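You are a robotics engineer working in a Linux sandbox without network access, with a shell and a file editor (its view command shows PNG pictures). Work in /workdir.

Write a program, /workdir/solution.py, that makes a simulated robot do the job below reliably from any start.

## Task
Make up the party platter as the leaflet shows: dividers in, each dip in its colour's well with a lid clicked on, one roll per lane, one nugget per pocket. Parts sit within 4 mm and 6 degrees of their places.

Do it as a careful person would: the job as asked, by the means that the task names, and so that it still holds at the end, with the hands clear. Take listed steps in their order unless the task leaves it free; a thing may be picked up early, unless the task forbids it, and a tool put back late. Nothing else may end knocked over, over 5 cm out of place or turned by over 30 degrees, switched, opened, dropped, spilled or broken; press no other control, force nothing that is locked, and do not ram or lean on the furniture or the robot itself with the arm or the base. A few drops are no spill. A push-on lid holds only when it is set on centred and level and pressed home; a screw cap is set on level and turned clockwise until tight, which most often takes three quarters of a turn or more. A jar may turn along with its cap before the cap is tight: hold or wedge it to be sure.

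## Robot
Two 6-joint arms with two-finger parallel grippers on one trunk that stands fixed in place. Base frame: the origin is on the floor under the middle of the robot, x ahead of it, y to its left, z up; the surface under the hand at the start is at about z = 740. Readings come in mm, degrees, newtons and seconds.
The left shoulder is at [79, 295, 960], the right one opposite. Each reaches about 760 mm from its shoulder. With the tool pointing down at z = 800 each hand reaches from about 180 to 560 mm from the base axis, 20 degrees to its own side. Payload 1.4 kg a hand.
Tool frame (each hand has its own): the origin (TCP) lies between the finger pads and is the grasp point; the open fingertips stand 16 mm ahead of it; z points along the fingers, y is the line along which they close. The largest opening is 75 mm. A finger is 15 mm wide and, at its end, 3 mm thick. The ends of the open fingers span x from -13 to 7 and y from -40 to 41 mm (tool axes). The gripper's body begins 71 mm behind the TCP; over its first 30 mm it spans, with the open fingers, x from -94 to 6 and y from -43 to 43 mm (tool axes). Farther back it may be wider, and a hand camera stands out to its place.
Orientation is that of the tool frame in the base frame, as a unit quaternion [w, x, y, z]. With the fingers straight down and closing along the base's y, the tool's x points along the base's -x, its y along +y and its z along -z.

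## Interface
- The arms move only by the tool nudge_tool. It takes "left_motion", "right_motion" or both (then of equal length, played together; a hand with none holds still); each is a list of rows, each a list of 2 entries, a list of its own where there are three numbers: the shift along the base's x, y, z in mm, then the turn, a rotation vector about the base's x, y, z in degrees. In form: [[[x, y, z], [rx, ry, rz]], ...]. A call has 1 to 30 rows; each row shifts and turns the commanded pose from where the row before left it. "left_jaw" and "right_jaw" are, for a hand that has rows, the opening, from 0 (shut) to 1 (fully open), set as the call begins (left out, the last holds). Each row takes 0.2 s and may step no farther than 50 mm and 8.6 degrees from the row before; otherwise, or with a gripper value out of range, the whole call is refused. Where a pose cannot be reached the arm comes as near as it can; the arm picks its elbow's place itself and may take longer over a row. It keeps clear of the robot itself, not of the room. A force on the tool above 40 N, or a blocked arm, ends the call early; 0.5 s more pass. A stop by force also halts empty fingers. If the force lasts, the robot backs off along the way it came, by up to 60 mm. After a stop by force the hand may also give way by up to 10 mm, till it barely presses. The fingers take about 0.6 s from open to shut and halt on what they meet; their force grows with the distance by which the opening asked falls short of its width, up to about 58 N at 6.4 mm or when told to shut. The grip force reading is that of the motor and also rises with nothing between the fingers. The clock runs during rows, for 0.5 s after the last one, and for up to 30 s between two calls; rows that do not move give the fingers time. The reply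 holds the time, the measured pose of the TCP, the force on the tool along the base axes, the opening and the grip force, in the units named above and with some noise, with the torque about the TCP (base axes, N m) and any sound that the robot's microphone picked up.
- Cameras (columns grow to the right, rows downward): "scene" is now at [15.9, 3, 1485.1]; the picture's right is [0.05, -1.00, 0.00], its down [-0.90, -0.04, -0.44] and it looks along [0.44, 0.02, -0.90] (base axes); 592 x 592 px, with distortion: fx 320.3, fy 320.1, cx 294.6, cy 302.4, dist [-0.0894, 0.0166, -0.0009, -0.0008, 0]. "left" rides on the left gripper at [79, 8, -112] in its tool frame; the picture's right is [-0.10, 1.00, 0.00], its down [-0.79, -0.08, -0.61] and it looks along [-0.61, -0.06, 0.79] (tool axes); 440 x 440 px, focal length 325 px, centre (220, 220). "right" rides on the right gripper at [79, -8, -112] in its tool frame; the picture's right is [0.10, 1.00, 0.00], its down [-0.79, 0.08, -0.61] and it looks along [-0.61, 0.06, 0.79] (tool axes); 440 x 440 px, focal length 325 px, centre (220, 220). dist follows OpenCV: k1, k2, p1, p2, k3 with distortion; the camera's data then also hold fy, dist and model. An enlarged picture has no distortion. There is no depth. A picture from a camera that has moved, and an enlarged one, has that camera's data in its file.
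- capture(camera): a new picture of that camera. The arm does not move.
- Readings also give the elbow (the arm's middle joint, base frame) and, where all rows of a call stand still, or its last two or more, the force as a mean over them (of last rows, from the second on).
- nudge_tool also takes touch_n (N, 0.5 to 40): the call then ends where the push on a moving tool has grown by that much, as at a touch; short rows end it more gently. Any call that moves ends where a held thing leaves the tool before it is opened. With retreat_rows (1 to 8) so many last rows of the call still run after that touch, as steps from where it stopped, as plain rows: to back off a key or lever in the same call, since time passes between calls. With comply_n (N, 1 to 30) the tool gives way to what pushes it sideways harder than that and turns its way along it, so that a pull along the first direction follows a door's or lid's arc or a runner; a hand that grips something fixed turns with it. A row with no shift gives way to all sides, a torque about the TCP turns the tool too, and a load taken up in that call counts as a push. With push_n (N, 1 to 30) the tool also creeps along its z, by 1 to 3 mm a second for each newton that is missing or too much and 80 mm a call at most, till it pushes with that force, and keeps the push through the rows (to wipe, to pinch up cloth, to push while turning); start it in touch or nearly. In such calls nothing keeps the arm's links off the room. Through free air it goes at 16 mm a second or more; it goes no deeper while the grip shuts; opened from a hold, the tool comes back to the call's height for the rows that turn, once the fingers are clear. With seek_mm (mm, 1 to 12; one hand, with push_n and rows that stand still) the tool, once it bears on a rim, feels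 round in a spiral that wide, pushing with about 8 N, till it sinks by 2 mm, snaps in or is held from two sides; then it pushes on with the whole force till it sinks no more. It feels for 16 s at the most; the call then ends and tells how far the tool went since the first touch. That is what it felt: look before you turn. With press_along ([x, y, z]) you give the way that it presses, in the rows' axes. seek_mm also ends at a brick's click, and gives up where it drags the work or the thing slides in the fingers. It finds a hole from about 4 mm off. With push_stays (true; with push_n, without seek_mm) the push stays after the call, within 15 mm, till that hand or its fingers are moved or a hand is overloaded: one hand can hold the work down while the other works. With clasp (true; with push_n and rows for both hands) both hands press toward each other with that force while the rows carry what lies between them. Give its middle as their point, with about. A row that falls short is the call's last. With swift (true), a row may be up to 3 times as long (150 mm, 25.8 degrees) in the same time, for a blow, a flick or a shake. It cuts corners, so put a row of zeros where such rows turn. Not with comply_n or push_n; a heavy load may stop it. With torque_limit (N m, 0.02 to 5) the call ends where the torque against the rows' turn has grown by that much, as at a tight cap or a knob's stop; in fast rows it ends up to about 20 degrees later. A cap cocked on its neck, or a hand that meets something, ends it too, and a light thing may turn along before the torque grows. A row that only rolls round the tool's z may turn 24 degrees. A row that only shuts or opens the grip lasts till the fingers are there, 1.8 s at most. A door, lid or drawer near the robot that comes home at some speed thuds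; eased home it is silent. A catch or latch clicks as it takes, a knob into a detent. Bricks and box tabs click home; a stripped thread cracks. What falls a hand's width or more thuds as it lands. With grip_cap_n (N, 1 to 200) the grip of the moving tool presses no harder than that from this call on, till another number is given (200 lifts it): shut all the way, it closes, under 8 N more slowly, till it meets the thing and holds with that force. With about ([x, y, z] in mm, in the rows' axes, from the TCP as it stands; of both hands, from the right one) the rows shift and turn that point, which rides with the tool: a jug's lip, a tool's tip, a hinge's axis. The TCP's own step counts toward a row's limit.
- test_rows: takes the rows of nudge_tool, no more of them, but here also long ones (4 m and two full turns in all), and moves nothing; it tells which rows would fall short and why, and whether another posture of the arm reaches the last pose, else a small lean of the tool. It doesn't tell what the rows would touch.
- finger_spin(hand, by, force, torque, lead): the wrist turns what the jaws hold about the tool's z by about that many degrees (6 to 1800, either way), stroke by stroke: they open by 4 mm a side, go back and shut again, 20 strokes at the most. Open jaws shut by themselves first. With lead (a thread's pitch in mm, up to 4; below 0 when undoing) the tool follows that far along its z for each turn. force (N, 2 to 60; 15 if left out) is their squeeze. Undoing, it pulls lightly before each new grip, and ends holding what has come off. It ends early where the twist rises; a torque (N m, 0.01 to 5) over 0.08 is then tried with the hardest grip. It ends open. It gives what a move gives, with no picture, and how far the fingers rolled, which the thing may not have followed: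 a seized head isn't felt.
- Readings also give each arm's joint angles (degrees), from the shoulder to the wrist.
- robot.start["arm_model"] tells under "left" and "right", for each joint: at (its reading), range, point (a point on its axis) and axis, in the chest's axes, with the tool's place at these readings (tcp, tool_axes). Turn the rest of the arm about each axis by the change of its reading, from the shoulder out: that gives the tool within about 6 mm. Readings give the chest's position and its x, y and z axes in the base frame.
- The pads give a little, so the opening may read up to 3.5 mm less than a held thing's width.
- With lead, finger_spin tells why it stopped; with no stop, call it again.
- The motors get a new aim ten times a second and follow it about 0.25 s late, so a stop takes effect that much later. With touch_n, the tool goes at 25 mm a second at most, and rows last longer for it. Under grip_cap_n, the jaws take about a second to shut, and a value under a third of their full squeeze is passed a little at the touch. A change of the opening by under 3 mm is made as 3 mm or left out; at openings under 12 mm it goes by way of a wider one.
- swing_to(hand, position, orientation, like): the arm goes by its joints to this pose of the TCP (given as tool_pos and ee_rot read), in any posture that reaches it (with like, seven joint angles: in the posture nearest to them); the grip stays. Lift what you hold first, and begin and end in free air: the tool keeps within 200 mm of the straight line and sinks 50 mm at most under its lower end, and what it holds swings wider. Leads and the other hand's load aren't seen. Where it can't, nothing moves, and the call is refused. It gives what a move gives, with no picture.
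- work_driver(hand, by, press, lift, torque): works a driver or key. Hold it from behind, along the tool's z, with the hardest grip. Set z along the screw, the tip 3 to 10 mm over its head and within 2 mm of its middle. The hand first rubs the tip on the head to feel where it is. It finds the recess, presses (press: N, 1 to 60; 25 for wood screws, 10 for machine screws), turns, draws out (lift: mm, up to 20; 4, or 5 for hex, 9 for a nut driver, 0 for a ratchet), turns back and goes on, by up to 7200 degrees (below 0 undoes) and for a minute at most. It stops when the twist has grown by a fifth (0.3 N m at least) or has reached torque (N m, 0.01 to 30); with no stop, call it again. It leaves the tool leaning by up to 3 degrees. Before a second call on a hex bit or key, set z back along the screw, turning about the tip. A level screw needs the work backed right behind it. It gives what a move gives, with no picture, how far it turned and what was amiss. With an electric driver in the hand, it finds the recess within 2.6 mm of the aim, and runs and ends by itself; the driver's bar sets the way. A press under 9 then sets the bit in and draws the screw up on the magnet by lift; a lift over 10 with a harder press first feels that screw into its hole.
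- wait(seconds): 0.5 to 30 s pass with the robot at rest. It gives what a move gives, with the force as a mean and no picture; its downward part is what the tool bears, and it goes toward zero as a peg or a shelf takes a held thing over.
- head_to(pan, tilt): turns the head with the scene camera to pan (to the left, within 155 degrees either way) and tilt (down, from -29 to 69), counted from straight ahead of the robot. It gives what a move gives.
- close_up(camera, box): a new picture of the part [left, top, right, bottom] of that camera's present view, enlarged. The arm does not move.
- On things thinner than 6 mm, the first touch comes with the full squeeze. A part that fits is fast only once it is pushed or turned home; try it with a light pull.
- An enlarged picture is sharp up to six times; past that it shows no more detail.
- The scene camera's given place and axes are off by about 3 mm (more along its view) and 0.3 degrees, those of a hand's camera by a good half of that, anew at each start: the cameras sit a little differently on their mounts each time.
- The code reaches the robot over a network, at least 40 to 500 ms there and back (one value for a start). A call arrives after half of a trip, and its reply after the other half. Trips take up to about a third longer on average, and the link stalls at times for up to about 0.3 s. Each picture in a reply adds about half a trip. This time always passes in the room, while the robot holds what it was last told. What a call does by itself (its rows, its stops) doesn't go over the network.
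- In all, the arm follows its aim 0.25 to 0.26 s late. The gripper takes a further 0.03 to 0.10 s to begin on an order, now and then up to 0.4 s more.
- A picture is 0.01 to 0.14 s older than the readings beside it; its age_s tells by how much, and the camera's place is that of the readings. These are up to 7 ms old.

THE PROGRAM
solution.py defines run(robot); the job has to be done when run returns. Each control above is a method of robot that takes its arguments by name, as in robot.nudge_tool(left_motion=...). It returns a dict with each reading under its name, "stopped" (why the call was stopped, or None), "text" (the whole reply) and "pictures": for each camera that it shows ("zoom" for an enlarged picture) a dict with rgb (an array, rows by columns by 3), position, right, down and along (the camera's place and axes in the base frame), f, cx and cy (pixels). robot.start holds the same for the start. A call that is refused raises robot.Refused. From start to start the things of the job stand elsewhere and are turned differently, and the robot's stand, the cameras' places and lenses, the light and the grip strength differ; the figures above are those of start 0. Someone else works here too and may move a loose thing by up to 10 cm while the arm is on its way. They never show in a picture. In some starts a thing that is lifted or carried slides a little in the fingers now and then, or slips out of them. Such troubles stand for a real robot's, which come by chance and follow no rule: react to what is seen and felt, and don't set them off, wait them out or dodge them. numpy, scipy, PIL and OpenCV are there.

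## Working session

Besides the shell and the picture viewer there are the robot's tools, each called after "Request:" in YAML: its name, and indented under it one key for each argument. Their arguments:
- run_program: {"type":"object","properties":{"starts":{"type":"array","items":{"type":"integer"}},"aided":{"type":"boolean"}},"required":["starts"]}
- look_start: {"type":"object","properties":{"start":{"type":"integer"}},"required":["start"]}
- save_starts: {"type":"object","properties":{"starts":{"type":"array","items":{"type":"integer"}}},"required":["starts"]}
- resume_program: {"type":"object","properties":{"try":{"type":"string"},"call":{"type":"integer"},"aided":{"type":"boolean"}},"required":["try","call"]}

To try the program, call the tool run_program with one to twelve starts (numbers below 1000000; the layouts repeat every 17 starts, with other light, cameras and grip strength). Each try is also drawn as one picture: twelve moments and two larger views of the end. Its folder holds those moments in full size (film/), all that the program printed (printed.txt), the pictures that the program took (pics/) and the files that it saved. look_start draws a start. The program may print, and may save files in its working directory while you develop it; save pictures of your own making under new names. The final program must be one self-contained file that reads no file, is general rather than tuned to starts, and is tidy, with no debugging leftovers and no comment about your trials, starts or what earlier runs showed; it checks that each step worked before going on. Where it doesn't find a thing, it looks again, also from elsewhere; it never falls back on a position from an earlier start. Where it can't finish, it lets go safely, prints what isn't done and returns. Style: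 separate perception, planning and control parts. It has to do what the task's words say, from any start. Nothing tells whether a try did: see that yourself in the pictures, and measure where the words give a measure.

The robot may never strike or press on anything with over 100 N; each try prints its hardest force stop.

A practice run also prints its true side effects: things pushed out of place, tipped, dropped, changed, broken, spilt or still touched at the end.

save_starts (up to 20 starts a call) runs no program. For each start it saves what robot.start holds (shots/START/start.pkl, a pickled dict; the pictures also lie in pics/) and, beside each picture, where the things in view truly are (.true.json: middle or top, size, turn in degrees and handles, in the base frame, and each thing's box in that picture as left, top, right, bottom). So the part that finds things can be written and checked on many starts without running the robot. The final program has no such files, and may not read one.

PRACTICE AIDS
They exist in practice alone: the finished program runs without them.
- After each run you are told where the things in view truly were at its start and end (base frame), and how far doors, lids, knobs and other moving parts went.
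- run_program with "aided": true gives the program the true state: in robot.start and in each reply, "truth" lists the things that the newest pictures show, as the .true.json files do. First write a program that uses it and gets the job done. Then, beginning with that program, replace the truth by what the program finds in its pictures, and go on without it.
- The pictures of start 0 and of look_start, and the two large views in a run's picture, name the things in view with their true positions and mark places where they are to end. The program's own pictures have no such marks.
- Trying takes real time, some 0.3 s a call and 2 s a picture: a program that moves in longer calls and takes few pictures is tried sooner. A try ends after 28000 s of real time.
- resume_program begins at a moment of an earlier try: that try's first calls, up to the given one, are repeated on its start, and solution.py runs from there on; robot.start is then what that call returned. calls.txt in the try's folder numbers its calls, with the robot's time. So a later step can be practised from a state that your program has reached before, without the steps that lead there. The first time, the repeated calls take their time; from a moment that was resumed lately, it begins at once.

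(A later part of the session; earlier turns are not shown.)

```bash
cd /workdir; cat src/60_table* src/30_parts*
```

```text
# ======================================================================================
# Perception: what is known of the table
# ======================================================================================

def within(pose, half, points):
    return outside_box(apply(inverse(pose), points), half) < 0


# For each kind: the least score of its outline in a search, and the least share of its edges that must be found.
CONVINCING = {DIVIDER: (0.6, 0.7), CUP: (0.35, 0.45), LID: (0.35, 0.55), ROLL: (0.8, 0.6), NUGGET: (0.8, 0.78)}


def convincing(kind, fit, leniency=0.0):
    return fit.visible >= 16 and fit.share > CONVINCING[kind][1] * (1 - leniency)


class Table:
    """The platter, the boards, the leaflet and every part that has been found."""
    MANY_POINTS = 30

    def __init__(self, calibration):
        self.calibration = calibration
        self.boards, self.leaflet, self.clips, self.parts = [], None, [], []
        self.places = [Place.at(kind, spot) for kind, spots in LEAFLET_STEPS for spot in spots]

    # ---- where things are

    @property
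    def platter(self):
        return self.calibration.platter()

    def goal(self, place):
        return self.platter @ place.pose

    def on_platter(self, pose):
        return bool(within(self.platter, PLATTER_HALF, pose[:3, 3]))

    def parts_of(self, kind):
        return [part for part in self.parts if part.kind is kind]

    def places_of(self, kind):
        return [place for place in self.places if place.kind is kind]

    def ground(self, points):
        """The height of the table, a board or the platter at some points."""
        on_board = np.any([within(board, BOARD_HALF, points) for board in self.boards], 0)
        relief = platter_relief(apply(inverse(self.platter), points))
        return TABLE + np.where(relief > 0, relief, BOARD * on_board)

    def suits(self, part, place):
        if part.kind is CUP:
            return place is min(self.places_of(CUP), key=lambda well: abs(wrap(well.hue - part.hue)))
        return part.kind is place.kind

    def miss(self, part, place):
        """How far a part is from a place: in mm and in degrees."""
        off = inverse(self.goal(place)) @ part.pose
        turn = 0.0 if part.kind.round else abs(wrap(heading(off), 180))
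        pitch = np.arcsin(min(abs(off[2, 0]), 1)) / DEG
        rise = max(off[2, 3] + abs(off[2, 0]) * DIVIDER.half[0] * (part.kind is DIVIDER), 0)
        return float(np.hypot(norm(off[:2, 3]), rise)), float(np.hypot(turn, slant(off) if part.kind.round else pitch))

    def occupant(self, place):
        """The part that lies at a place, however badly."""
        near = [part for part in self.parts_of(place.kind) if self.miss(part, place)[0] < 19]
        return min(near, key=lambda part: self.miss(part, place)[0], default=None)

    def settled(self, part):
        return any(self.occupant(place) is part and self.suits(part, place) for place in self.places_of(part.kind))

    def blocker(self, place):
        """The part that lies at a place or reaches into it."""
        def intrudes(part):
            points = apply(inverse(self.goal(place)) @ part.pose, surface(-0.8 * part.kind.half, 0.8 * part.kind.half, 6))
            return (outside_box(points, place.kind.half, min(place.kind.half[:2])) < 0).any() and not self.settled(part)

        return self.occupant(place) or next(filter(intrudes, self.parts), None)

    def stacked(self, part, kind):
        """The lid on a cup, or the cup under a lid."""
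        return next((other for other in self.parts_of(kind) if {kind, part.kind} == {CUP, LID}
                     and norm((other.centre - part.centre)[:2]) < 19), None)

    def resting(self, kind, pose):
        """The pose in which a part would lie still where it is, and the doubt about that."""
        level = frame(pose[:3, 3], rz(heading(pose)))
        for place in self.places_of(kind):
            way = self.goal(place)[:3, 3] - pose[:3, 3]
            if norm(way[:2]) < 15:
                height, tilt = {DIVIDER: (6, [1, 3]), LID: (2, [4, 4])}.get(kind, (0.7, [2, 2]))
                return shifted(level, UP * way[2]), spread([4, 4, height], [*tilt, 8])
        sole = apply(level, circle(72) * [*kind.sole, 0])
        heights = self.ground(sole)
        plane = linprog([0, 0, 1], A_ub=-np.c_[sole[:, :2] - pose[:2, 3], np.ones(72)], b_ub=-heights,
                        bounds=[(-0.4, 0.4), (-0.4, 0.4), (None, None)]).x
        centre = np.r_[pose[:2, 3], plane[2] + kind.half[2]]
        height, tilt = (0.5, 25 / kind.half[0]) if np.ptp(heights) < 1 else (1.5, 5.0)
        tipped = rot(np.arctan([plane[1], -plane[0], 0]) / DEG)
        return frame(centre, tipped @ level[:3, :3]), spread([5, 5, height], [tilt, tilt, 9])

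    # ---- the platter in a picture

    def sight(self, view):
        """Finds the platter in a view near where it is expected, and calibrates on it."""
        mask = view.covered.copy()
        for part in self.parts:
            view.cover(mask, part.corners, 1.5)
        expected, doubt = self.platter, self.calibration.doubt(view)
        wide = np.trace(doubt[:2, :2]) > 3 ** 2
        start = align_rings(view, expected) if wide and view.camera != "scene" else None
        fit = fit_platter(view, expected, doubt, mask, start, wide)
        if fit.share < 0.85 and not wide:
            looser = doubt + spread([4, 4, 0], [0, 0, 1])
            nudged = max((fit_platter(view, expected, looser, mask, shifted(expected, shift))
                          for shift in combinations((-5, 0, 5), (-5, 0, 5), [0]).T), key=lambda fit: fit.matched)
            if nudged.matched > 1.2 * fit.matched and nudged.share > 0.7 and nudged.visible >= self.MANY_POINTS:
                self.calibration.loosen_platter(4, 1)
                fit, doubt = nudged, looser
        if fit.visible < self.MANY_POINTS or fit.share < 0.55:
            return False
        self.calibration.update(view, expected, doubt, fit)
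        self.carry_along(expected)
        return True

    def sight_all(self, views):
        """Those of some views that show the platter, all placed to suit what they tell together."""
        found = [(view, inverse(self.platter) @ view.pose) for view in views if self.sight(view)]
        for view, relative in found:
            view.pose = self.platter @ relative
        return [view for view, _ in found]

    def carry_along(self, old_platter):
        for part in self.parts:
            if within(old_platter, PLATTER_HALF, part.centre):
                part.pose = self.platter @ inverse(old_platter) @ part.pose

    def read_ring_colours(self, view):
        for place in self.places_of(CUP):
            ring = circle(24) * (RING_INNER + RING_OUTER) / 2 + (*place.pose[:2, 3], RING_TOP)
            place.hue = hue_at(view, apply(self.platter, ring))

    # ---- the parts in a picture

    def hiding(self, view, part):
        """The mask of what hides a part or looks like it."""
        lifted = part.corners[:, 2].min() > TABLE + RIM_TOP + 10
        mask, kind = (view.covered_by_robot if lifted else view.covered).copy(), part.kind
        for other in self.parts:
            nearer = view.local(other.centre)[2] < view.local(part.centre)[2] and other.corners[:, 2].max() > part.centre[2]
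            alike = other.kind is kind or kind.food and (other.kind.food or other.kind is CUP)
            if other is not part and (alike or nearer) and other is not self.stacked(part, other.kind):
                view.cover(mask, other.corners, 1.5)
        for side in (-1, 1) if kind is DIVIDER else ():
            view.cover(mask, apply(self.platter, box((-3.2, -170, 0), (0, 170, RIM_TOP)) * [side, 1, 1] + [side * 125, 0, 0]))
        for well in WELLS if kind.food else ():
            view.cover(mask, apply(self.platter, circle(16) * RING_OUTER + (*well, RING_TOP)))
        return mask

    def locate(self, part, views, reach=6.0, likely=None):
        """Fits a part that lies at rest near its known pose; a likely pose stands if it fits nearly as well."""
        masks = [(view, self.hiding(view, part)) for view in views]
        fits = []
        for turn in (0, 180) if part.kind is NUGGET else (0,):
            first = fit_part(part.kind, masks, *self.resting(part.kind, part.pose @ frame(R=rz(turn))), reach=reach)
            fits.append(fit_part(part.kind, masks, *self.resting(part.kind, first.pose), first.pose, reach / 2))
        best = max(fits, key=lambda fit: fit.share)
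        if likely is None:
            return best
        kept = fit_part(part.kind, masks, likely, spread([0.7, 0.7, 0.5], [0.7, 0.7, 1.5]), reach=2.5)
        return kept if kept.matched > 0.9 * best.matched else best

    def review(self, views, parts):
        """Looks at known parts again; gives those that are plainly not where they were."""
        gone = []
        for part in parts:
            fits = [self.locate(part, [view], likely=part.pose) for view in views
                    if view.clear(view.project(part.corners)).any() and not self.stacked(part, LID)]
            good = [fit for fit in fits if convincing(part.kind, fit, 0.2)]
            if good:
                part.pose = max(good, key=lambda fit: fit.matched).pose
            elif any(fit.visible >= self.MANY_POINTS for fit in fits):
                gone.append(part)
        return gone

    def forget(self, parts):
        self.parts = [part for part in self.parts if part not in parts]

    def around(self, part, distance):
        return [other for other in self.parts if other is not part and norm(other.centre - part.centre) < distance]

    def missing(self):
        return [kind for kind, _ in LEAFLET_STEPS if len(self.parts_of(kind)) < kind.count]

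    def search(self, kind, views, leniency=0.0):
        """Adds the parts of a kind that some views show and that are not yet known."""
        guesses = []
        for view in views:
            mask = view.covered.copy()
            for other in self.parts:
                if other.kind is kind or other.kind.food and kind.food:
                    view.cover(mask, other.corners)
            guesses += [(score, pose, view) for score, pose in search_parts(view, kind, mask)]
        for score, pose, view in sorted(guesses, key=lambda guess: -guess[0]):
            if score < CONVINCING[kind][0] * (1 - leniency) or len(self.parts_of(kind)) == kind.count:
                break
            drop = self.resting(kind, pose)[0][2, 3] - pose[2, 3]
            part = Part(kind, shifted(pose, (pose[:3, 3] - view.eye) * drop / (pose[2, 3] - view.eye[2])))
            if not self.taken(part):
                fit = self.locate(part, [view], 9)
                part.pose = fit.pose
                if fit.visible >= self.MANY_POINTS and convincing(kind, fit, leniency) and not self.taken(part):
                    part.hue = hue_at(view, apply(fit.pose, lathe((8, SAUCE_LEVEL), (18, SAUCE_LEVEL))))
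                    self.parts.append(part)

    def taken(self, part):
        """Whether what was found at a pose is already accounted for."""
        rivals = [other for other in self.parts if not (part.kind is LID and other.kind is CUP)]
        return any(within(other.pose, other.kind.half + 4, part.centre) for other in rivals)


# ======================================================================================
# The platter and its parts
# ======================================================================================

TABLE = 740.0
BOARD, BOARD_HALF = 8.0, np.array([172.5, 128.0])
BOARD_TOP = block([*BOARD_HALF, 0])[[0, 2, 6, 4]] + UP * BOARD
LEAFLET = np.array([(x, y, z) for y in (-210, 210) for x, z in ((0, 0), (150, 262), (190, 0))], float)

# The platter's frame lies on the table under its middle, with y toward the lanes.
PLATTER_HALF = np.array([125.1, 170.0])
FLOOR, RIB_TOP, RING_TOP, RIM_TOP = 6.0, 11.2, 16.4, 26.6
RING_INNER, RING_OUTER = 22.45, 33.95
WELLS = [(x, 0.0) for x in (78.0, 0.0, -78.0)]
SLOTS = [(0.0, 42.4), (0.0, -42.4)]
LANE_PITCH, RIB_SPAN = 39.45, (62.4, 149.1)
LANES = [(k * LANE_PITCH, 106.0) for k in (2.5, 1.5, 0.5, -0.5, -1.5, -2.5)]
POCKETS = [(x, y) for y in (-136.0, -78.0) for x in (78.0, 0.0, -78.0)]
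POCKET_HALF = np.array([31.5, 24.5])


def platter_relief(points):
    """The platter's height at points of its own frame."""
    x, y = points[..., 0], points[..., 1]
    rim = outside_box(points, PLATTER_HALF)
    low_walls = (abs(wrap(x, LANE_PITCH)) < 1.7) & (y > RIB_SPAN[0]) & (y < RIB_SPAN[1])
    high_walls = abs(abs(y) - SLOTS[0][1]) < 6
    for pocket in POCKETS:
        low_walls |= abs(outside_box(points[..., :2] - pocket, POCKET_HALF)) < 1.7
    for well in WELLS:
        high_walls |= abs(np.hypot(x - well[0], y - well[1]) - (RING_INNER + RING_OUTER) / 2) < 6
    return np.select([rim > 0, rim > -3.2, high_walls, low_walls], [0, RIM_TOP, RING_TOP, RIB_TOP], FLOOR)


@dataclass(frozen=True, eq=False)
class Kind:
    """A sort of part. Its frame lies in its middle, with x along its length and z up."""
    name: str
    count: int
    half: np.ndarray
    hull: np.ndarray
    sole: tuple                # half the length and half the width of what it stands on
    grip_force: float
    entry: float               # how high above its place it meets the place's walls
    near_enough: tuple         # how many mm and degrees from its place it may seem to be
    round: bool = False
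    food: bool = False
    give: float = 0.0          # by how much a soft one may be squeezed in the grip


def lathe(*rings, count=16):
    return np.vstack([circle(count) * radius + UP * z for radius, z in rings])


def roll_hull():
    section = circle(16)[:, :2]
    section = section / (abs(section) ** 2.4).sum(1, keepdims=True) ** (1 / 2.4) * [14.2, 11.4]
    return np.vstack([np.c_[np.full(16, x), section * size]
                      for x, size in ((-49.8, 0.75), (-45.3, 1), (45.3, 1), (49.8, 0.75))])


# A nugget as it is seen, crumbs and all.
NUGGET_OUTLINE = np.array([
    [4, 0, 11], [-5.5, 3.5, 11], [1, -7, 10.5], [6.5, 6, 9.5], [-13, -1.5, 11.5], [12, -5.5, 10], [-4.5, 11, 9.5],
    [15, 4, 7.5], [7.5, -13, 9], [6.5, 13, 6.5], [-14.5, -7.5, 9], [0.5, -17.5, 6.5], [16.5, 11.5, 4],
    [-20.5, 4, 4], [18.5, -16, 4.5], [-1, 19.5, 3.5], [-17.5, -15.5, 2], [7.5, -18.5, 3], [10.5, 17, 3],
    [25.5, -9, 3], [-9, 17.5, 2.5], [23, 12.5, -1], [-23.5, 3.5, -3], [6.5, 18.5, 2], [-22, -13, 0], [-24, 0, 1],
    [23.5, -11, -7], [-5, 18, -3], [-15.5, -14.5, -10], [23, 9, -8], [5.5, -19, -2], [-22.5, -6.5, -9],
    [24, -10, -8.5], [-9.5, 16, -4.5], [-3.5, -16, -8.5], [21.5, 14.5, -7], [-23, 3, -9], [15, -16, -6],
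    [-7.5, -12.5, -11.5], [-13, 3.5, -10], [3, 8, -10.5], [7, -1, -11], [-2.5, 2.5, -11]])
NUGGET_HULL = NUGGET_OUTLINE * [0.98, 0.93, 0.96]

DIVIDER = Kind("divider", 2, np.array([120, 2, 19.0]), block([120, 2, 19]), (120, 2), 45, 21, (3.8, 3))
CUP = Kind("dip", 3, np.array([25.5, 25.5, 16]), lathe((20, -16), (25.5, 16), count=32), (20, 20), 10, 10.5, (4, 8), round=True)
LID = Kind("lid", 3, np.array([28.7, 28.7, 4.4]), lathe((28.7, -4.4), (28.7, 4.4)), (28, 28), 10, 6, (2.6, 4), round=True)
ROLL = Kind("roll", 6, np.array([50.3, 14.3, 11.5]), roll_hull(), (47, 5), 4, 9, (2.8, 4), food=True, give=6)
NUGGET = Kind("nugget", 6, np.array([24.3, 17.8, 11]), NUGGET_HULL, (15, 11), 4.5, 7, (2.8, 4), food=True)
SAUCE_RADIUS, SAUCE_LEVEL, CUP_LIP = 23.3, 11.0, (24.2, 25.6)
LID_INNER, LID_OVERLAP = 26.1, 6.0
DIVIDER_RIDGE = 119.4, 2.0, 16.5                   # where a divider's ends and its top edge show
CLIP_RAIL = box((-110, -8, -19), (110, 8, -6))     # holds the clips in which a divider stands at first

LEAFLET_STEPS = [(DIVIDER, SLOTS), (CUP, WELLS), (LID, WELLS), (ROLL, LANES), (NUGGET, POCKETS)]


@dataclass(eq=False)
class Part:
    kind: Kind
    pose: np.ndarray
    hue: float = 0.0           # of a dip's sauce

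    @property
    def centre(self):
        return self.pose[:3, 3]

    @property
    def corners(self):
        return apply(self.pose, self.kind.hull)


@dataclass(eq=False)
class Place:
    """Where the leaflet wants a part, in the platter's frame."""
    kind: Kind
    pose: np.ndarray
    hue: float = 0.0           # of a well's ring
    clicked: bool = False      # of the lid at this place
    tries: int = 0

    @classmethod
    def at(cls, kind, spot):
        foot = FLOOR + (2 * CUP.half[2] - LID_OVERLAP if kind is LID else 0)
        return cls(kind, frame((*spot, foot + kind.half[2]), rz(90 if kind is ROLL else 0)))
```

```bash
cd /workdir; cat src/20_robot* src/80_arm* src/75_moves*
```

```text
# ======================================================================================
# The robot's build
# ======================================================================================

SIDE = {"left": -1, "right": 1}
JOINT_LOW = np.array([-148.0, -88, 32, -87, 4, -116])
JOINT_HIGH = np.array([173.0, 118, 170, 87, 176, 116])
UPPER_ARM, FOREARM, WRIST_LINK = 264.0, np.array([-60.0, 0, 245]), 74.0
WRIST_TO_TCP = np.array([44.0, 0, 166.25])
FULL_GAP = 75.0
FINGER_TIP = 16.0
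PAD_GIVE = 1.0

# A finger as the hand's camera sees it; y counts outward from the pad.
FINGER_OUTLINE = np.array([[5.5, 0.6, 15.6], [8.8, 1.7, 11.3], [8.5, 4.4, -4.6], [8.3, 12.8, -29.7],
                           [9.4, 22, -53], [8.2, 24, -64.8], [-60, 3, -70], [-41.2, 2, -25.2],
                           [-15.5, 0.7, 2.4], [-6.8, 0.8, 14]])
PLATE_LOW, PLATE_HIGH = np.array([-110.0, -430, 796]), np.array([160.0, 430, 857])   # the arms stand on it


def shoulder(hand):
    return np.array([60.0, -300.0 * SIDE[hand], 960.0])


def pointing(yaw=0.0, tilt=0.0, lean=0.0):
    """Fingers down, tilted away from the camera's side and leaning along the closing line."""
    return rz(yaw) @ rx(lean) @ ry(180 - tilt)


def camera_mount(hand):
    s = -SIDE[hand]
    axes = np.array([[-0.0975 * s, 0.9952, 0], [-0.7872, -0.077 * s, -0.6119], [-0.609, -0.0598 * s, 0.7909]])
    return frame([79, 7.7 * s, -112.5], rot(rotvec(axes.T)))


def chain(hand, q):
    """The joints' origins from the shoulder to the wrist, and the tool's pose."""
    s, q = SIDE[hand], np.moveaxis(q, -1, 0)
    R = rz(s * q[0])
    points = [shoulder(hand) + R @ [20, 0, 0]]
    for angle, link in zip(q[1:4], (UPPER_ARM * UP, FOREARM, WRIST_LINK * UP)):
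        R = R @ ry(angle)
        points.append(points[-1] + R @ link)
    R = R @ rx(s * (q[4] - 90)) @ rz(s * q[5])
    return np.array(points), frame(points[-1] + R @ WRIST_TO_TCP, R)


def forward(hand, q):
    return chain(hand, q)[1]


def solve_joints(hand, T):
    """Joint angles for one tool pose or a stack of them; NaN where the arm is too short."""
    s = SIDE[hand]
    R = T[..., :3, :3]
    w = T[..., :3, 3] - R @ WRIST_TO_TCP - shoulder(hand)
    azimuth = np.arctan2(w[..., 1], w[..., 0])
    c, n = np.cos(azimuth)[..., None], np.sin(azimuth)[..., None]
    ahead, across = c * R[..., 0, :] + n * R[..., 1, :], c * R[..., 1, :] - n * R[..., 0, :]
    pitch = np.arctan2(ahead[..., 2], R[..., 2, 2]) % (2 * np.pi)
    r = np.hypot(w[..., 0], w[..., 1]) - 20 - WRIST_LINK * np.sin(pitch)
    z = w[..., 2] - WRIST_LINK * np.cos(pitch)
    length = norm(FOREARM)
    cosine = (r * r + z * z - UPPER_ARM ** 2 - length ** 2) / (2 * UPPER_ARM * length)
    bend = np.arccos(np.where(abs(cosine) <= 1, cosine, np.nan))
    q2 = np.arctan2(r, z) - np.arctan2(length * np.sin(bend), UPPER_ARM + length * np.cos(bend))
    q3 = bend + np.arctan2(-FOREARM[0], FOREARM[2])
    q5 = np.pi / 2 - s * np.arcsin(np.clip(across[..., 2], -1, 1))
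    q6 = s * np.arctan2(across[..., 0], across[..., 1])
    return np.stack([s * azimuth, q2, q3, pitch - q2 - q3, q5, q6], -1) / DEG


def droop(hand, q):
    """How far the hand's weight bends each joint beyond its reading."""
    points, tool = chain(hand, q)
    weight_at = points[-1] + tool[:3, :3] @ [5, 0, 55]
    levers = (weight_at - points[:3]) @ rz(SIDE[hand] * q[0])[:, 0]
    return np.r_[0, levers * [0.0017, -0.0023, 0.0097] + [-0.14, 0.89, -0.17], 0, 0]


class ArmModel:
    """Links an arm's readings to its true pose, given its twelve errors.

    These are an offset on each joint, a shift of the arm as a whole and a shift of its camera.
    The readings are trimmed so that the joints' offsets do not move the tool straight ahead of
    the shoulder.
    """
    DOUBT = [0.3] * 3 + [2.1] * 3 + [0.7] * 3 + [1.4] * 3

    def __init__(self, hand, errors):
        self.hand, self.offsets = hand, errors[:6]
        ahead = frame(shoulder(hand) + [340, 0, -160], pointing())
        trim = ahead[:3, 3] - forward(hand, solve_joints(hand, ahead) + self.offsets)[:3, 3]
        root = shoulder(hand) + trim + errors[6:9] + [0.1, 0.5 * SIDE[hand], -2.9]
        self.base = frame(root, ry(-1.0)) @ frame(-shoulder(hand))
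        self.mount = shifted(camera_mount(hand), errors[9:])

    def true_pose(self, read):
        q = read + self.offsets
        return self.base @ forward(self.hand, q + droop(self.hand, q))

    def rough_pose(self, q):
        return self.base @ forward(self.hand, q + self.offsets)

    def rough_joints(self, true):
        """The readings at a true pose, but for the droop."""
        return solve_joints(self.hand, inverse(self.base) @ true) - self.offsets

    def joints(self, true):
        q = self.rough_joints(true)
        if np.isnan(q).any():
            return q
        bent = q + self.offsets
        return q - droop(self.hand, bent - droop(self.hand, bent))


# ======================================================================================
# Control: one arm
# ======================================================================================

class Setback(Exception):
    """A step did not go as planned; the job looks again and tries anew."""


class Arm:
    """Moves one arm to true poses, making up for its errors and for the friction in its joints."""
    STILL = [[0.0, 0.0, 0.0], [0.0, 0.0, 0.0]]
    FRICTION = np.array([0.1, 0.3, 0.1, 0.14, 0.15, 0.14])     # how far a joint's aim leads it while it turns
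    CHANCE = np.array([0.3, 0.2, 0.55, 0.55, 0.3, 0.3])        # the share of a joint's miss that will not recur
    JAMMED = 4.0

    def __init__(self, robot, hand, calibration):
        self.robot, self.hand, self.calibration = robot, hand, calibration
        self.reply, self.lead, self.heard = robot.start, np.zeros(6), ""

    @property
    def model(self):
        return self.calibration.arm(self.hand)

    @property
    def joints(self):
        """The joints' readings, refined by that of the tool's position, which is finer."""
        q = np.delete(self.reply[self.hand + "_joint angles"], 2)
        tool, *nudged = forward(self.hand, q + np.vstack([np.zeros(6), np.eye(6) / 10]))[:, :3, 3]
        J = (nudged - tool).T * 10
        return q + J.T @ np.linalg.solve(J @ J.T + 2 * np.eye(3), self.reply[self.hand + "_tool_pos"] - tool)

    @property
    def pose(self):
        return self.model.true_pose(self.joints)

    @property
    def gap(self):
        return float(self.reply[self.hand + "_finger_gap"])

    def call(self, rows, **options):
        try:
            self.reply = self.robot.nudge_tool(**{self.hand + "_motion": rows}, **options)
        except self.robot.Refused as refusal:
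            raise Setback(f"a move of the {self.hand} arm was refused: {refusal}") from refusal
        self.heard += str(self.reply.get("heard") or "")

    def send(self, rows, gap=None, **options):
        if gap is not None:
            options[self.hand + "_jaw"] = float(np.clip(gap / FULL_GAP, 0, 1))
        for first in range(0, len(rows), 30):
            self.call(rows[first:first + 30], **options)
            if self.reply["stopped"] or "out of reach" in self.reply["text"]:
                self.lead = np.zeros(6)
                raise Setback(f"the {self.hand} arm was stopped: {self.reply['stopped'] or 'out of reach'}")

    def follow(self, path, speed, gap=None, rest=2):
        """Takes the arm through a list of joint angles, at most `speed` mm in a row, and lets it come to rest."""
        if np.isnan(path).any():
            raise Setback(f"the {self.hand} arm does not reach")
        q, lead = self.joints, self.lead
        aims = [q + lead]
        for target in path:
            lead = lead + ramp(abs(target - q), 0.03, 0.15) * (self.FRICTION * np.sign(target - q) - lead)
            aims += [q + lead] * (len(aims) == 1 and len(path) > 1) + [target + lead]
            q = target
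        poses = [forward(self.hand, aims[0])]
        for a, b in zip(aims, aims[1:]):
            shift, turn = np.linalg.norm(difference(forward(self.hand, b), poses[-1]).reshape(2, 3), axis=1)
            count = int(max(shift, turn * 3, turn * speed / 7, abs(b - a)[2] * 7) / speed) + 1
            poses += list(forward(self.hand, np.linspace(a, b, count + 1)[1:]))
        rows = [difference(b, a).reshape(2, 3).tolist() for a, b in zip(poses, poses[1:])]
        self.send(rows + [self.STILL] * rest, gap)
        self.lead = lead + self.CHANCE * np.clip(q - self.joints, -1.5, 1.5)

    def line_to(self, goal):
        """The joint angles along a straight line to a pose."""
        model, here = self.model, self.pose
        way = difference(goal, here)
        count = int(max(norm(way[:3]) / 6, norm(way[3:]) / 2)) + 1
        return np.array([model.joints(changed(here, way * k / count)) for k in range(1, count + 1)])

    def glide(self, goal, speed=7.0, rest=2):
        self.follow(self.line_to(goal), speed, rest=rest)

    def above(self, goal, way=UP):
        return float((self.pose - goal)[:3, 3] @ way)

    def back_off(self, goal, rest=2):
        """Rises to a pose, even if the command has sunk far beyond what the tool was pressing on."""
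        for _ in range(5):
            self.glide(goal, rest=rest)
            if self.above(goal) > -8:
                return
        raise Setback(f"the {self.hand} hand does not come free")

    def come_down(self, goal, way, entry, points, tolerance):
        """Comes down on a pose in stages, each of which makes up for the miss of the one before.

        It passes the height `entry` only once some points of the tool are in line within a tolerance,
        and it stops where the tool is held up. Tells whether it got there.
        """
        for height in (15, 9, 5.5, 3.5, 3, 2.5, 2.5, 2.5, 2.5):
            self.glide(shifted(goal, way * (entry + height)), 7 if height > 10 else 3)
            off = np.cross(apply(self.pose, points) - apply(goal, points), way)
            if height < 4 and np.linalg.norm(off, axis=1).max() < tolerance:
                break
        for height in np.linspace(entry, 0, int(entry / 7) + 3)[1:]:
            for _ in range(2):
                self.glide(shifted(goal, way * height), 3)
                if self.above(goal, way) < height + (self.JAMMED if height else 1.5):
                    break
            if self.above(goal, way) > height + self.JAMMED:
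                return False
        return True

    def set_gap(self, gap):
        self.send([self.STILL] * 6, gap)

    def shut(self, force):
        self.send([self.STILL] * 9, 0, grip_cap_n=force)

    def push_down(self, force, **options):
        self.call([self.STILL] * 10, push_n=force, press_along=[0, 0, -1], **options)
        self.lead = np.zeros(6)

    def feel_in(self):
        """Feels round for the opening on whose rim the load stands."""
        self.push_down(9, seek_mm=3.5)


# ======================================================================================
# Planning: grips and moves
# ======================================================================================

class Grips:
    """The ways to hold a kind of part: tool poses in the part's frame, with a cost and a width each.

    The tool's axis passes through the part at a level above its middle and some way along it,
    and the fingertips reach a depth beyond that point.
    """

    def __init__(self, kind, levels, depths, yaws, tilts, leans=(0,), alongs=(0,), best_tilt=0):
        yaw, tilt, lean, along, level, depth = combinations(yaws, tilts, leans, alongs, levels, depths)
        R = pointing(yaw, tilt, lean)
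        self.tools = frame(np.c_[along, 0 * along, level] + R[:, :, 2] * (depth - FINGER_TIP)[:, None], R)
        self.widths = np.ptp(R[:, :, 1] @ kind.hull.T, axis=1)
        skew = 0 if kind.round else abs(wrap(yaw, 180))
        self.costs = (((tilt - best_tilt) / 25) ** 2 + (lean / 11) ** 2 + (along / (0.35 * kind.half[0])) ** 2
                      + 3 * (1 - depth / depths[0]) ** 2 + level - levels[0] + np.minimum(skew / 12, 4))


class Rakes:
    """The ways to draw a part along: tool poses in its frame at which the shut fingers slant down over its edge."""
    PULL, STANDOFF = 60.0, 6.5

    def __init__(self, kind, yaws):
        yaw, tilt, lean, side, overlap = combinations(yaws, range(-45, 46, 15), (40, 46, 51, 56), (-1, 1), (13, 10, 7))
        R = pointing(yaw, tilt, lean * side)
        back = R[:, :, 1] * side[:, None]
        way, edge = -unit(back * [1, 1, 0]), kind.hull[(back @ kind.hull.T).argmax(1)]
        touch = way * (way * edge).sum(1, keepdims=True) + UP * edge
        self.tools = frame(touch + back * self.STANDOFF + R[:, :, 2] * (overlap - FINGER_TIP)[:, None], R)
        self.pulls, self.costs = way * self.PULL, (tilt / 30) ** 2 + (lean - 40) / 16 + (13 - overlap) / 3


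ALL_ROUND = range(0, 360, 15)
RAKES = {ROLL: Rakes(ROLL, (0, 180)), NUGGET: Rakes(NUGGET, ALL_ROUND)}
GRIPS = {
    DIVIDER: Grips(DIVIDER, (9,), (10, 6), (0, 180), range(-20, 41, 5), alongs=range(-60, 61, 15), best_tilt=15),
    CUP: Grips(CUP, (13,), (11, 8), ALL_ROUND, range(-20, 46, 5)),
    LID: Grips(LID, (1.5,), (4, 3, 2), ALL_ROUND, range(-20, 36, 5)),
    ROLL: Grips(ROLL, (0,), (7, 5, 3, 1), (0, 180), range(-30, 41, 10), range(-42, 43, 6), range(-30, 31, 15)),
    NUGGET: Grips(NUGGET, (0, 3), (7, 5, 3, 0, -3), ALL_ROUND, (*range(-30, 31, 10), 36, 42, 46, 49, 52),
                  (-20, -14, -7, 0, 7, 14, 20)),
}

# Each: how much wider than the part the fingers open, the margins beside and under them, and what that costs.
PICK_OPENINGS = ((15, 4, 1.8, 0.0), (9, 2, 1.8, 0.7), (5.5, 1, 0.5, 2.5), (6, 1, -1, 8.0))
RELEASE_OPENINGS = ((9, 3, 2.2, 0.0), (5.5, 2, 2.2, 0.3), (5, 1, 1, 1.8))
STAYING_SHUT = ((0, 3, 3, 0.0),)


@dataclass
class Move:
    """One pick and place, or one pull with shut fingers."""
    part: Part
    hand: str
    grip: np.ndarray           # the tool in the part's frame
    width: float               # of the part between the fingers; none for a pull
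    pick_gap: float
    release_gap: float
    goal: np.ndarray           # where the part is let go
    cost: float
    place: Place = None        # none for a stop on the way

    def rate(self, model, room, pose, openings):
        (cost,), (gap,) = rate_grips(model, room, self.part.kind, pose, self.grip[None], np.array([self.width]), openings)
        return cost, gap


def rate_grips(model, room, kind, pose, grips, widths, openings):
    """For some grips on a part at a pose: what it costs to use each, and how wide to open."""
    if not len(grips):
        return widths, widths
    tools, foot = pose @ grips, apply(pose, kind.hull)[..., 2].min()
    above = hovering(tools, foot)
    between = [shifted(tools, (above - tools)[:, :3, 3] * share) for share in (0.3, 0.6)]
    effort = strain(model, tools, widths.max() + 6)
    for stop in (above, *between):
        able = np.isfinite(effort)
        effort[able] = np.maximum(effort[able], strain(model, stop[able], widths.max() + 6))
    costs, gaps = np.full(len(tools), np.inf), np.zeros(len(tools))
    for width, (wider, margin, headroom, price) in itertools.product(np.unique(widths.round()), openings):
        left = np.flatnonzero(np.isfinite(effort) & np.isinf(costs) & (widths.round() == width))
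        gap = np.clip(width + wider, 14, FULL_GAP) if wider else 0
        for stop in (tools, *between):
            left = left[room.clearance(stop[left], hand_points(width, gap), margin) > headroom]
        costs[left], gaps[left] = effort[left] + price, gap
    return costs, gaps


class Planner:
    """Chooses the next move toward filling some places."""
    EASY, AWKWARD, RELAY = 5.0, 8.0, 2.0
    TIERS = 0, 1, 2.5, 5, 8, 12, np.inf

    def __init__(self, table, setbacks=0):
        self.table, self.setbacks = table, setbacks
        self.models = {hand: table.calibration.arm(hand) for hand in SIDE}
        self.rooms, self.known_picks = {}, {}

    def room(self, part):
        if part not in self.rooms:
            self.rooms[part] = Room(self.table, without=part)
        return self.rooms[part]

    def varied(self, costs):
        """After setbacks, other ways get their turn."""
        return costs + np.random.default_rng(self.setbacks).random(len(costs)) * min(0.5 * self.setbacks, 4)

    def picks(self, part, pose, hand, tier):
        """The grips of one range of cost that take a part at a pose, with their costs and openings."""
        key = part, pose.tobytes(), hand, tier
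        if key not in self.known_picks:
            grips = GRIPS[part.kind]
            own = self.varied(grips.costs)
            chosen = np.flatnonzero((own >= tier[0]) & (own < tier[1]))
            costs, gaps = rate_grips(self.models[hand], self.room(part), part.kind, pose,
                                     grips.tools[chosen], grips.widths[chosen], PICK_OPENINGS)
            self.known_picks[key] = chosen, costs + own[chosen], gaps
        return self.known_picks[key]

    def direct(self, part, start, goal, limit=np.inf):
        """The best single move that takes a part from one pose to another for less than a limit."""
        kind, grips, room, best = part.kind, GRIPS[part.kind], self.room(part), None
        for tier, (hand, model) in itertools.product(zip(self.TIERS, self.TIERS[1:]), self.models.items()):
            if tier[0] >= limit:
                break
            chosen, pick_costs, pick_gaps = self.picks(part, start, hand, tier)
            for turn, drop in itertools.product(range(0, 360, 30 if kind.round else 180), (0, 1.5, 3) if kind.food else (0,)):
                able = np.flatnonzero(pick_costs < limit)
                end = shifted(goal @ frame(R=rz(turn)), UP * drop)
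                tools, widths = grips.tools[chosen[able]], grips.widths[chosen[able]]
                costs, gaps = rate_grips(model, room, kind, end, tools, widths, RELEASE_OPENINGS)
                costs += pick_costs[able] + 0.3 * drop + abs(wrap(heading(end) - heading(start))) / 200
                if costs.min(initial=np.inf) < limit:
                    k, limit = costs.argmin(), costs.min()
                    best = Move(part, hand, tools[k], widths[k], pick_gaps[able[k]], gaps[k], end, limit)
        return best

    def stops(self, part):
        """Free, level spots on the boards where a part can be put down on its way, the handiest first."""
        table, kind, room = self.table, part.kind, self.room(part)
        x, y, yaw = combinations(range(250, 480, 25), range(-450, 460, 25), (0, 90))
        spots = frame(np.c_[x, y, 0 * x + TABLE + BOARD + kind.half[2]], table.platter[:3, :3] @ rz(yaw))
        under = apply(spots, surface(-kind.half * [1, 1, 0], kind.half * [1, 1, 0], 8))
        level = (room.height(under, 14) < TABLE + BOARD + 1) & (room.height(under, 0) > TABLE + BOARD - 1)
        spots = spots[level.all(1) & (np.linalg.norm(spots[:, :3, 3] - part.centre, axis=1) > 30)]
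        order = np.linalg.norm(spots[:, :2, 3] - (330, np.sign(part.centre[1]) * 230), axis=1).argsort()
        return list(spots[order[:15:3]]) if kind is not DIVIDER else []

    def relay(self, part, place, limit):
        """The first of several moves that take a part to a place, with the cost of them all."""
        table, goal, best = self.table, self.table.goal(place), None
        pockets = [table.goal(other) for other in table.places_of(part.kind)
                   if part.kind is NUGGET and other is not place and not table.blocker(other)]
        for stop in pockets + self.stops(part):
            first = self.direct(part, part.pose, stop, limit - self.RELAY)
            if first:
                second = self.direct(part, stop, goal, limit - self.RELAY - first.cost)
                first.cost += self.RELAY + (second.cost if second else 40 + norm(stop[:3, 3] - goal[:3, 3]) / 50)
                if first.cost < limit:
                    best, limit = first, first.cost
        return best

    def awkward(self, part):
        """Whether a part lies where no hand gets a sound grip on it."""
        tiers = [tier for tier in zip(self.TIERS, self.TIERS[1:]) if tier[0] < self.AWKWARD]
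        return not any((self.picks(part, part.pose, hand, tier)[1] < self.AWKWARD).any() for tier in tiers for hand in SIDE)

    def rake(self, part):
        """The best pull that brings a piece of food toward where the hands work well."""
        rakes, room, moves = RAKES[part.kind], self.room(part), []
        pulls = rakes.pulls @ part.pose[:3, :3].T * [1, 1, 0]
        swept = apply(part.pose, surface(-part.kind.half, part.kind.half, 10)) + pulls[:, None] * np.linspace(0.25, 1, 4)[:, None, None, None]
        free = room.height(swept, 2).max((0, 2)) < part.corners[:, 2].min() + 4
        for hand, model in self.models.items():
            handy = shoulder(hand) + [300, 0, 0] - part.centre
            costs = self.varied(rakes.costs) + 10 * (1 - pulls @ unit(handy * [1, 1, 0]) / rakes.PULL)
            costs += rate_grips(model, room, part.kind, part.pose, rakes.tools, 0 * costs, STAYING_SHUT)[0]
            for k in [k for k in costs.argsort() if free[k] and np.isfinite(costs[k])][:20]:
                move = Move(part, hand, rakes.tools[k], 0, 0, 0, shifted(part.pose, pulls[k]), costs[k])
                move.cost += move.rate(model, room, move.goal, STAYING_SHUT)[0]
                moves += [move] * bool(np.isfinite(move.cost))
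        return min(moves, key=lambda move: move.cost, default=None)

    def aside(self, part):
        return next(filter(None, (self.direct(part, part.pose, stop) for stop in self.stops(part))), None)

    def fill(self, place):
        table, best = self.table, None
        blocker = table.blocker(place)
        if blocker and not table.suits(blocker, place):
            return self.aside(blocker)
        kept = [table.occupant(other) for other in table.places[:table.places.index(place)]]
        parts = [blocker] if blocker else [part for part in table.parts if table.suits(part, place) and part not in kept]
        for part in sorted(parts, key=table.settled):
            if not (best and table.settled(part) and best.cost < self.EASY):
                best = self.direct(part, part.pose, table.goal(place), best.cost if best else np.inf) or best
        if best:
            best.place = place
        for part in parts if not best or best.cost > self.EASY else ():
            best = self.relay(part, place, best.cost if best else np.inf) or best
        for part in [best.part] if best else parts:
            if part.kind in RAKES and not table.on_platter(part.pose) and self.awkward(part):
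                best = self.rake(part) or best
        return best

    def still_reachable(self, move, goal):
        """Whether a move's grip can put its part down at a pose."""
        return np.isfinite(move.rate(self.models[move.hand], self.room(move.part), goal, RELEASE_OPENINGS)[0])

    def still_possible(self, move):
        """Whether a move's grip suits its part as now seen; sets the opening anew."""
        openings = PICK_OPENINGS if move.width else STAYING_SHUT
        cost, move.pick_gap = move.rate(self.models[move.hand], self.room(move.part), move.part.pose, openings)
        return np.isfinite(cost)

    def press(self, lid):
        """The hand and the tool pose that put shut fingertips on the middle of a lid."""
        R = pointing(*combinations(ALL_ROUND, range(-20, 36, 5)))
        lowest = np.c_[np.clip(-R[:, 2, 0] * 30, -4, 5), 0 * R[:, 2, 0], 0 * R[:, 2, 0] + FINGER_TIP]
        tools = frame(lid.centre + UP * LID.half[2] - (R @ lowest[..., None])[..., 0], R)
        costs = {hand: strain(model, tools, 0) + strain(model, hovering(tools, lid.centre[2]), 0) + 10 * (1 + R[:, 2, 2])
                 for hand, model in self.models.items()}
        hand = min(costs, key=lambda hand: costs[hand].min())
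        return hand, tools[costs[hand].argmin()]

    def next_move(self, places):
        return next(filter(None, map(self.fill, places)), None)
```

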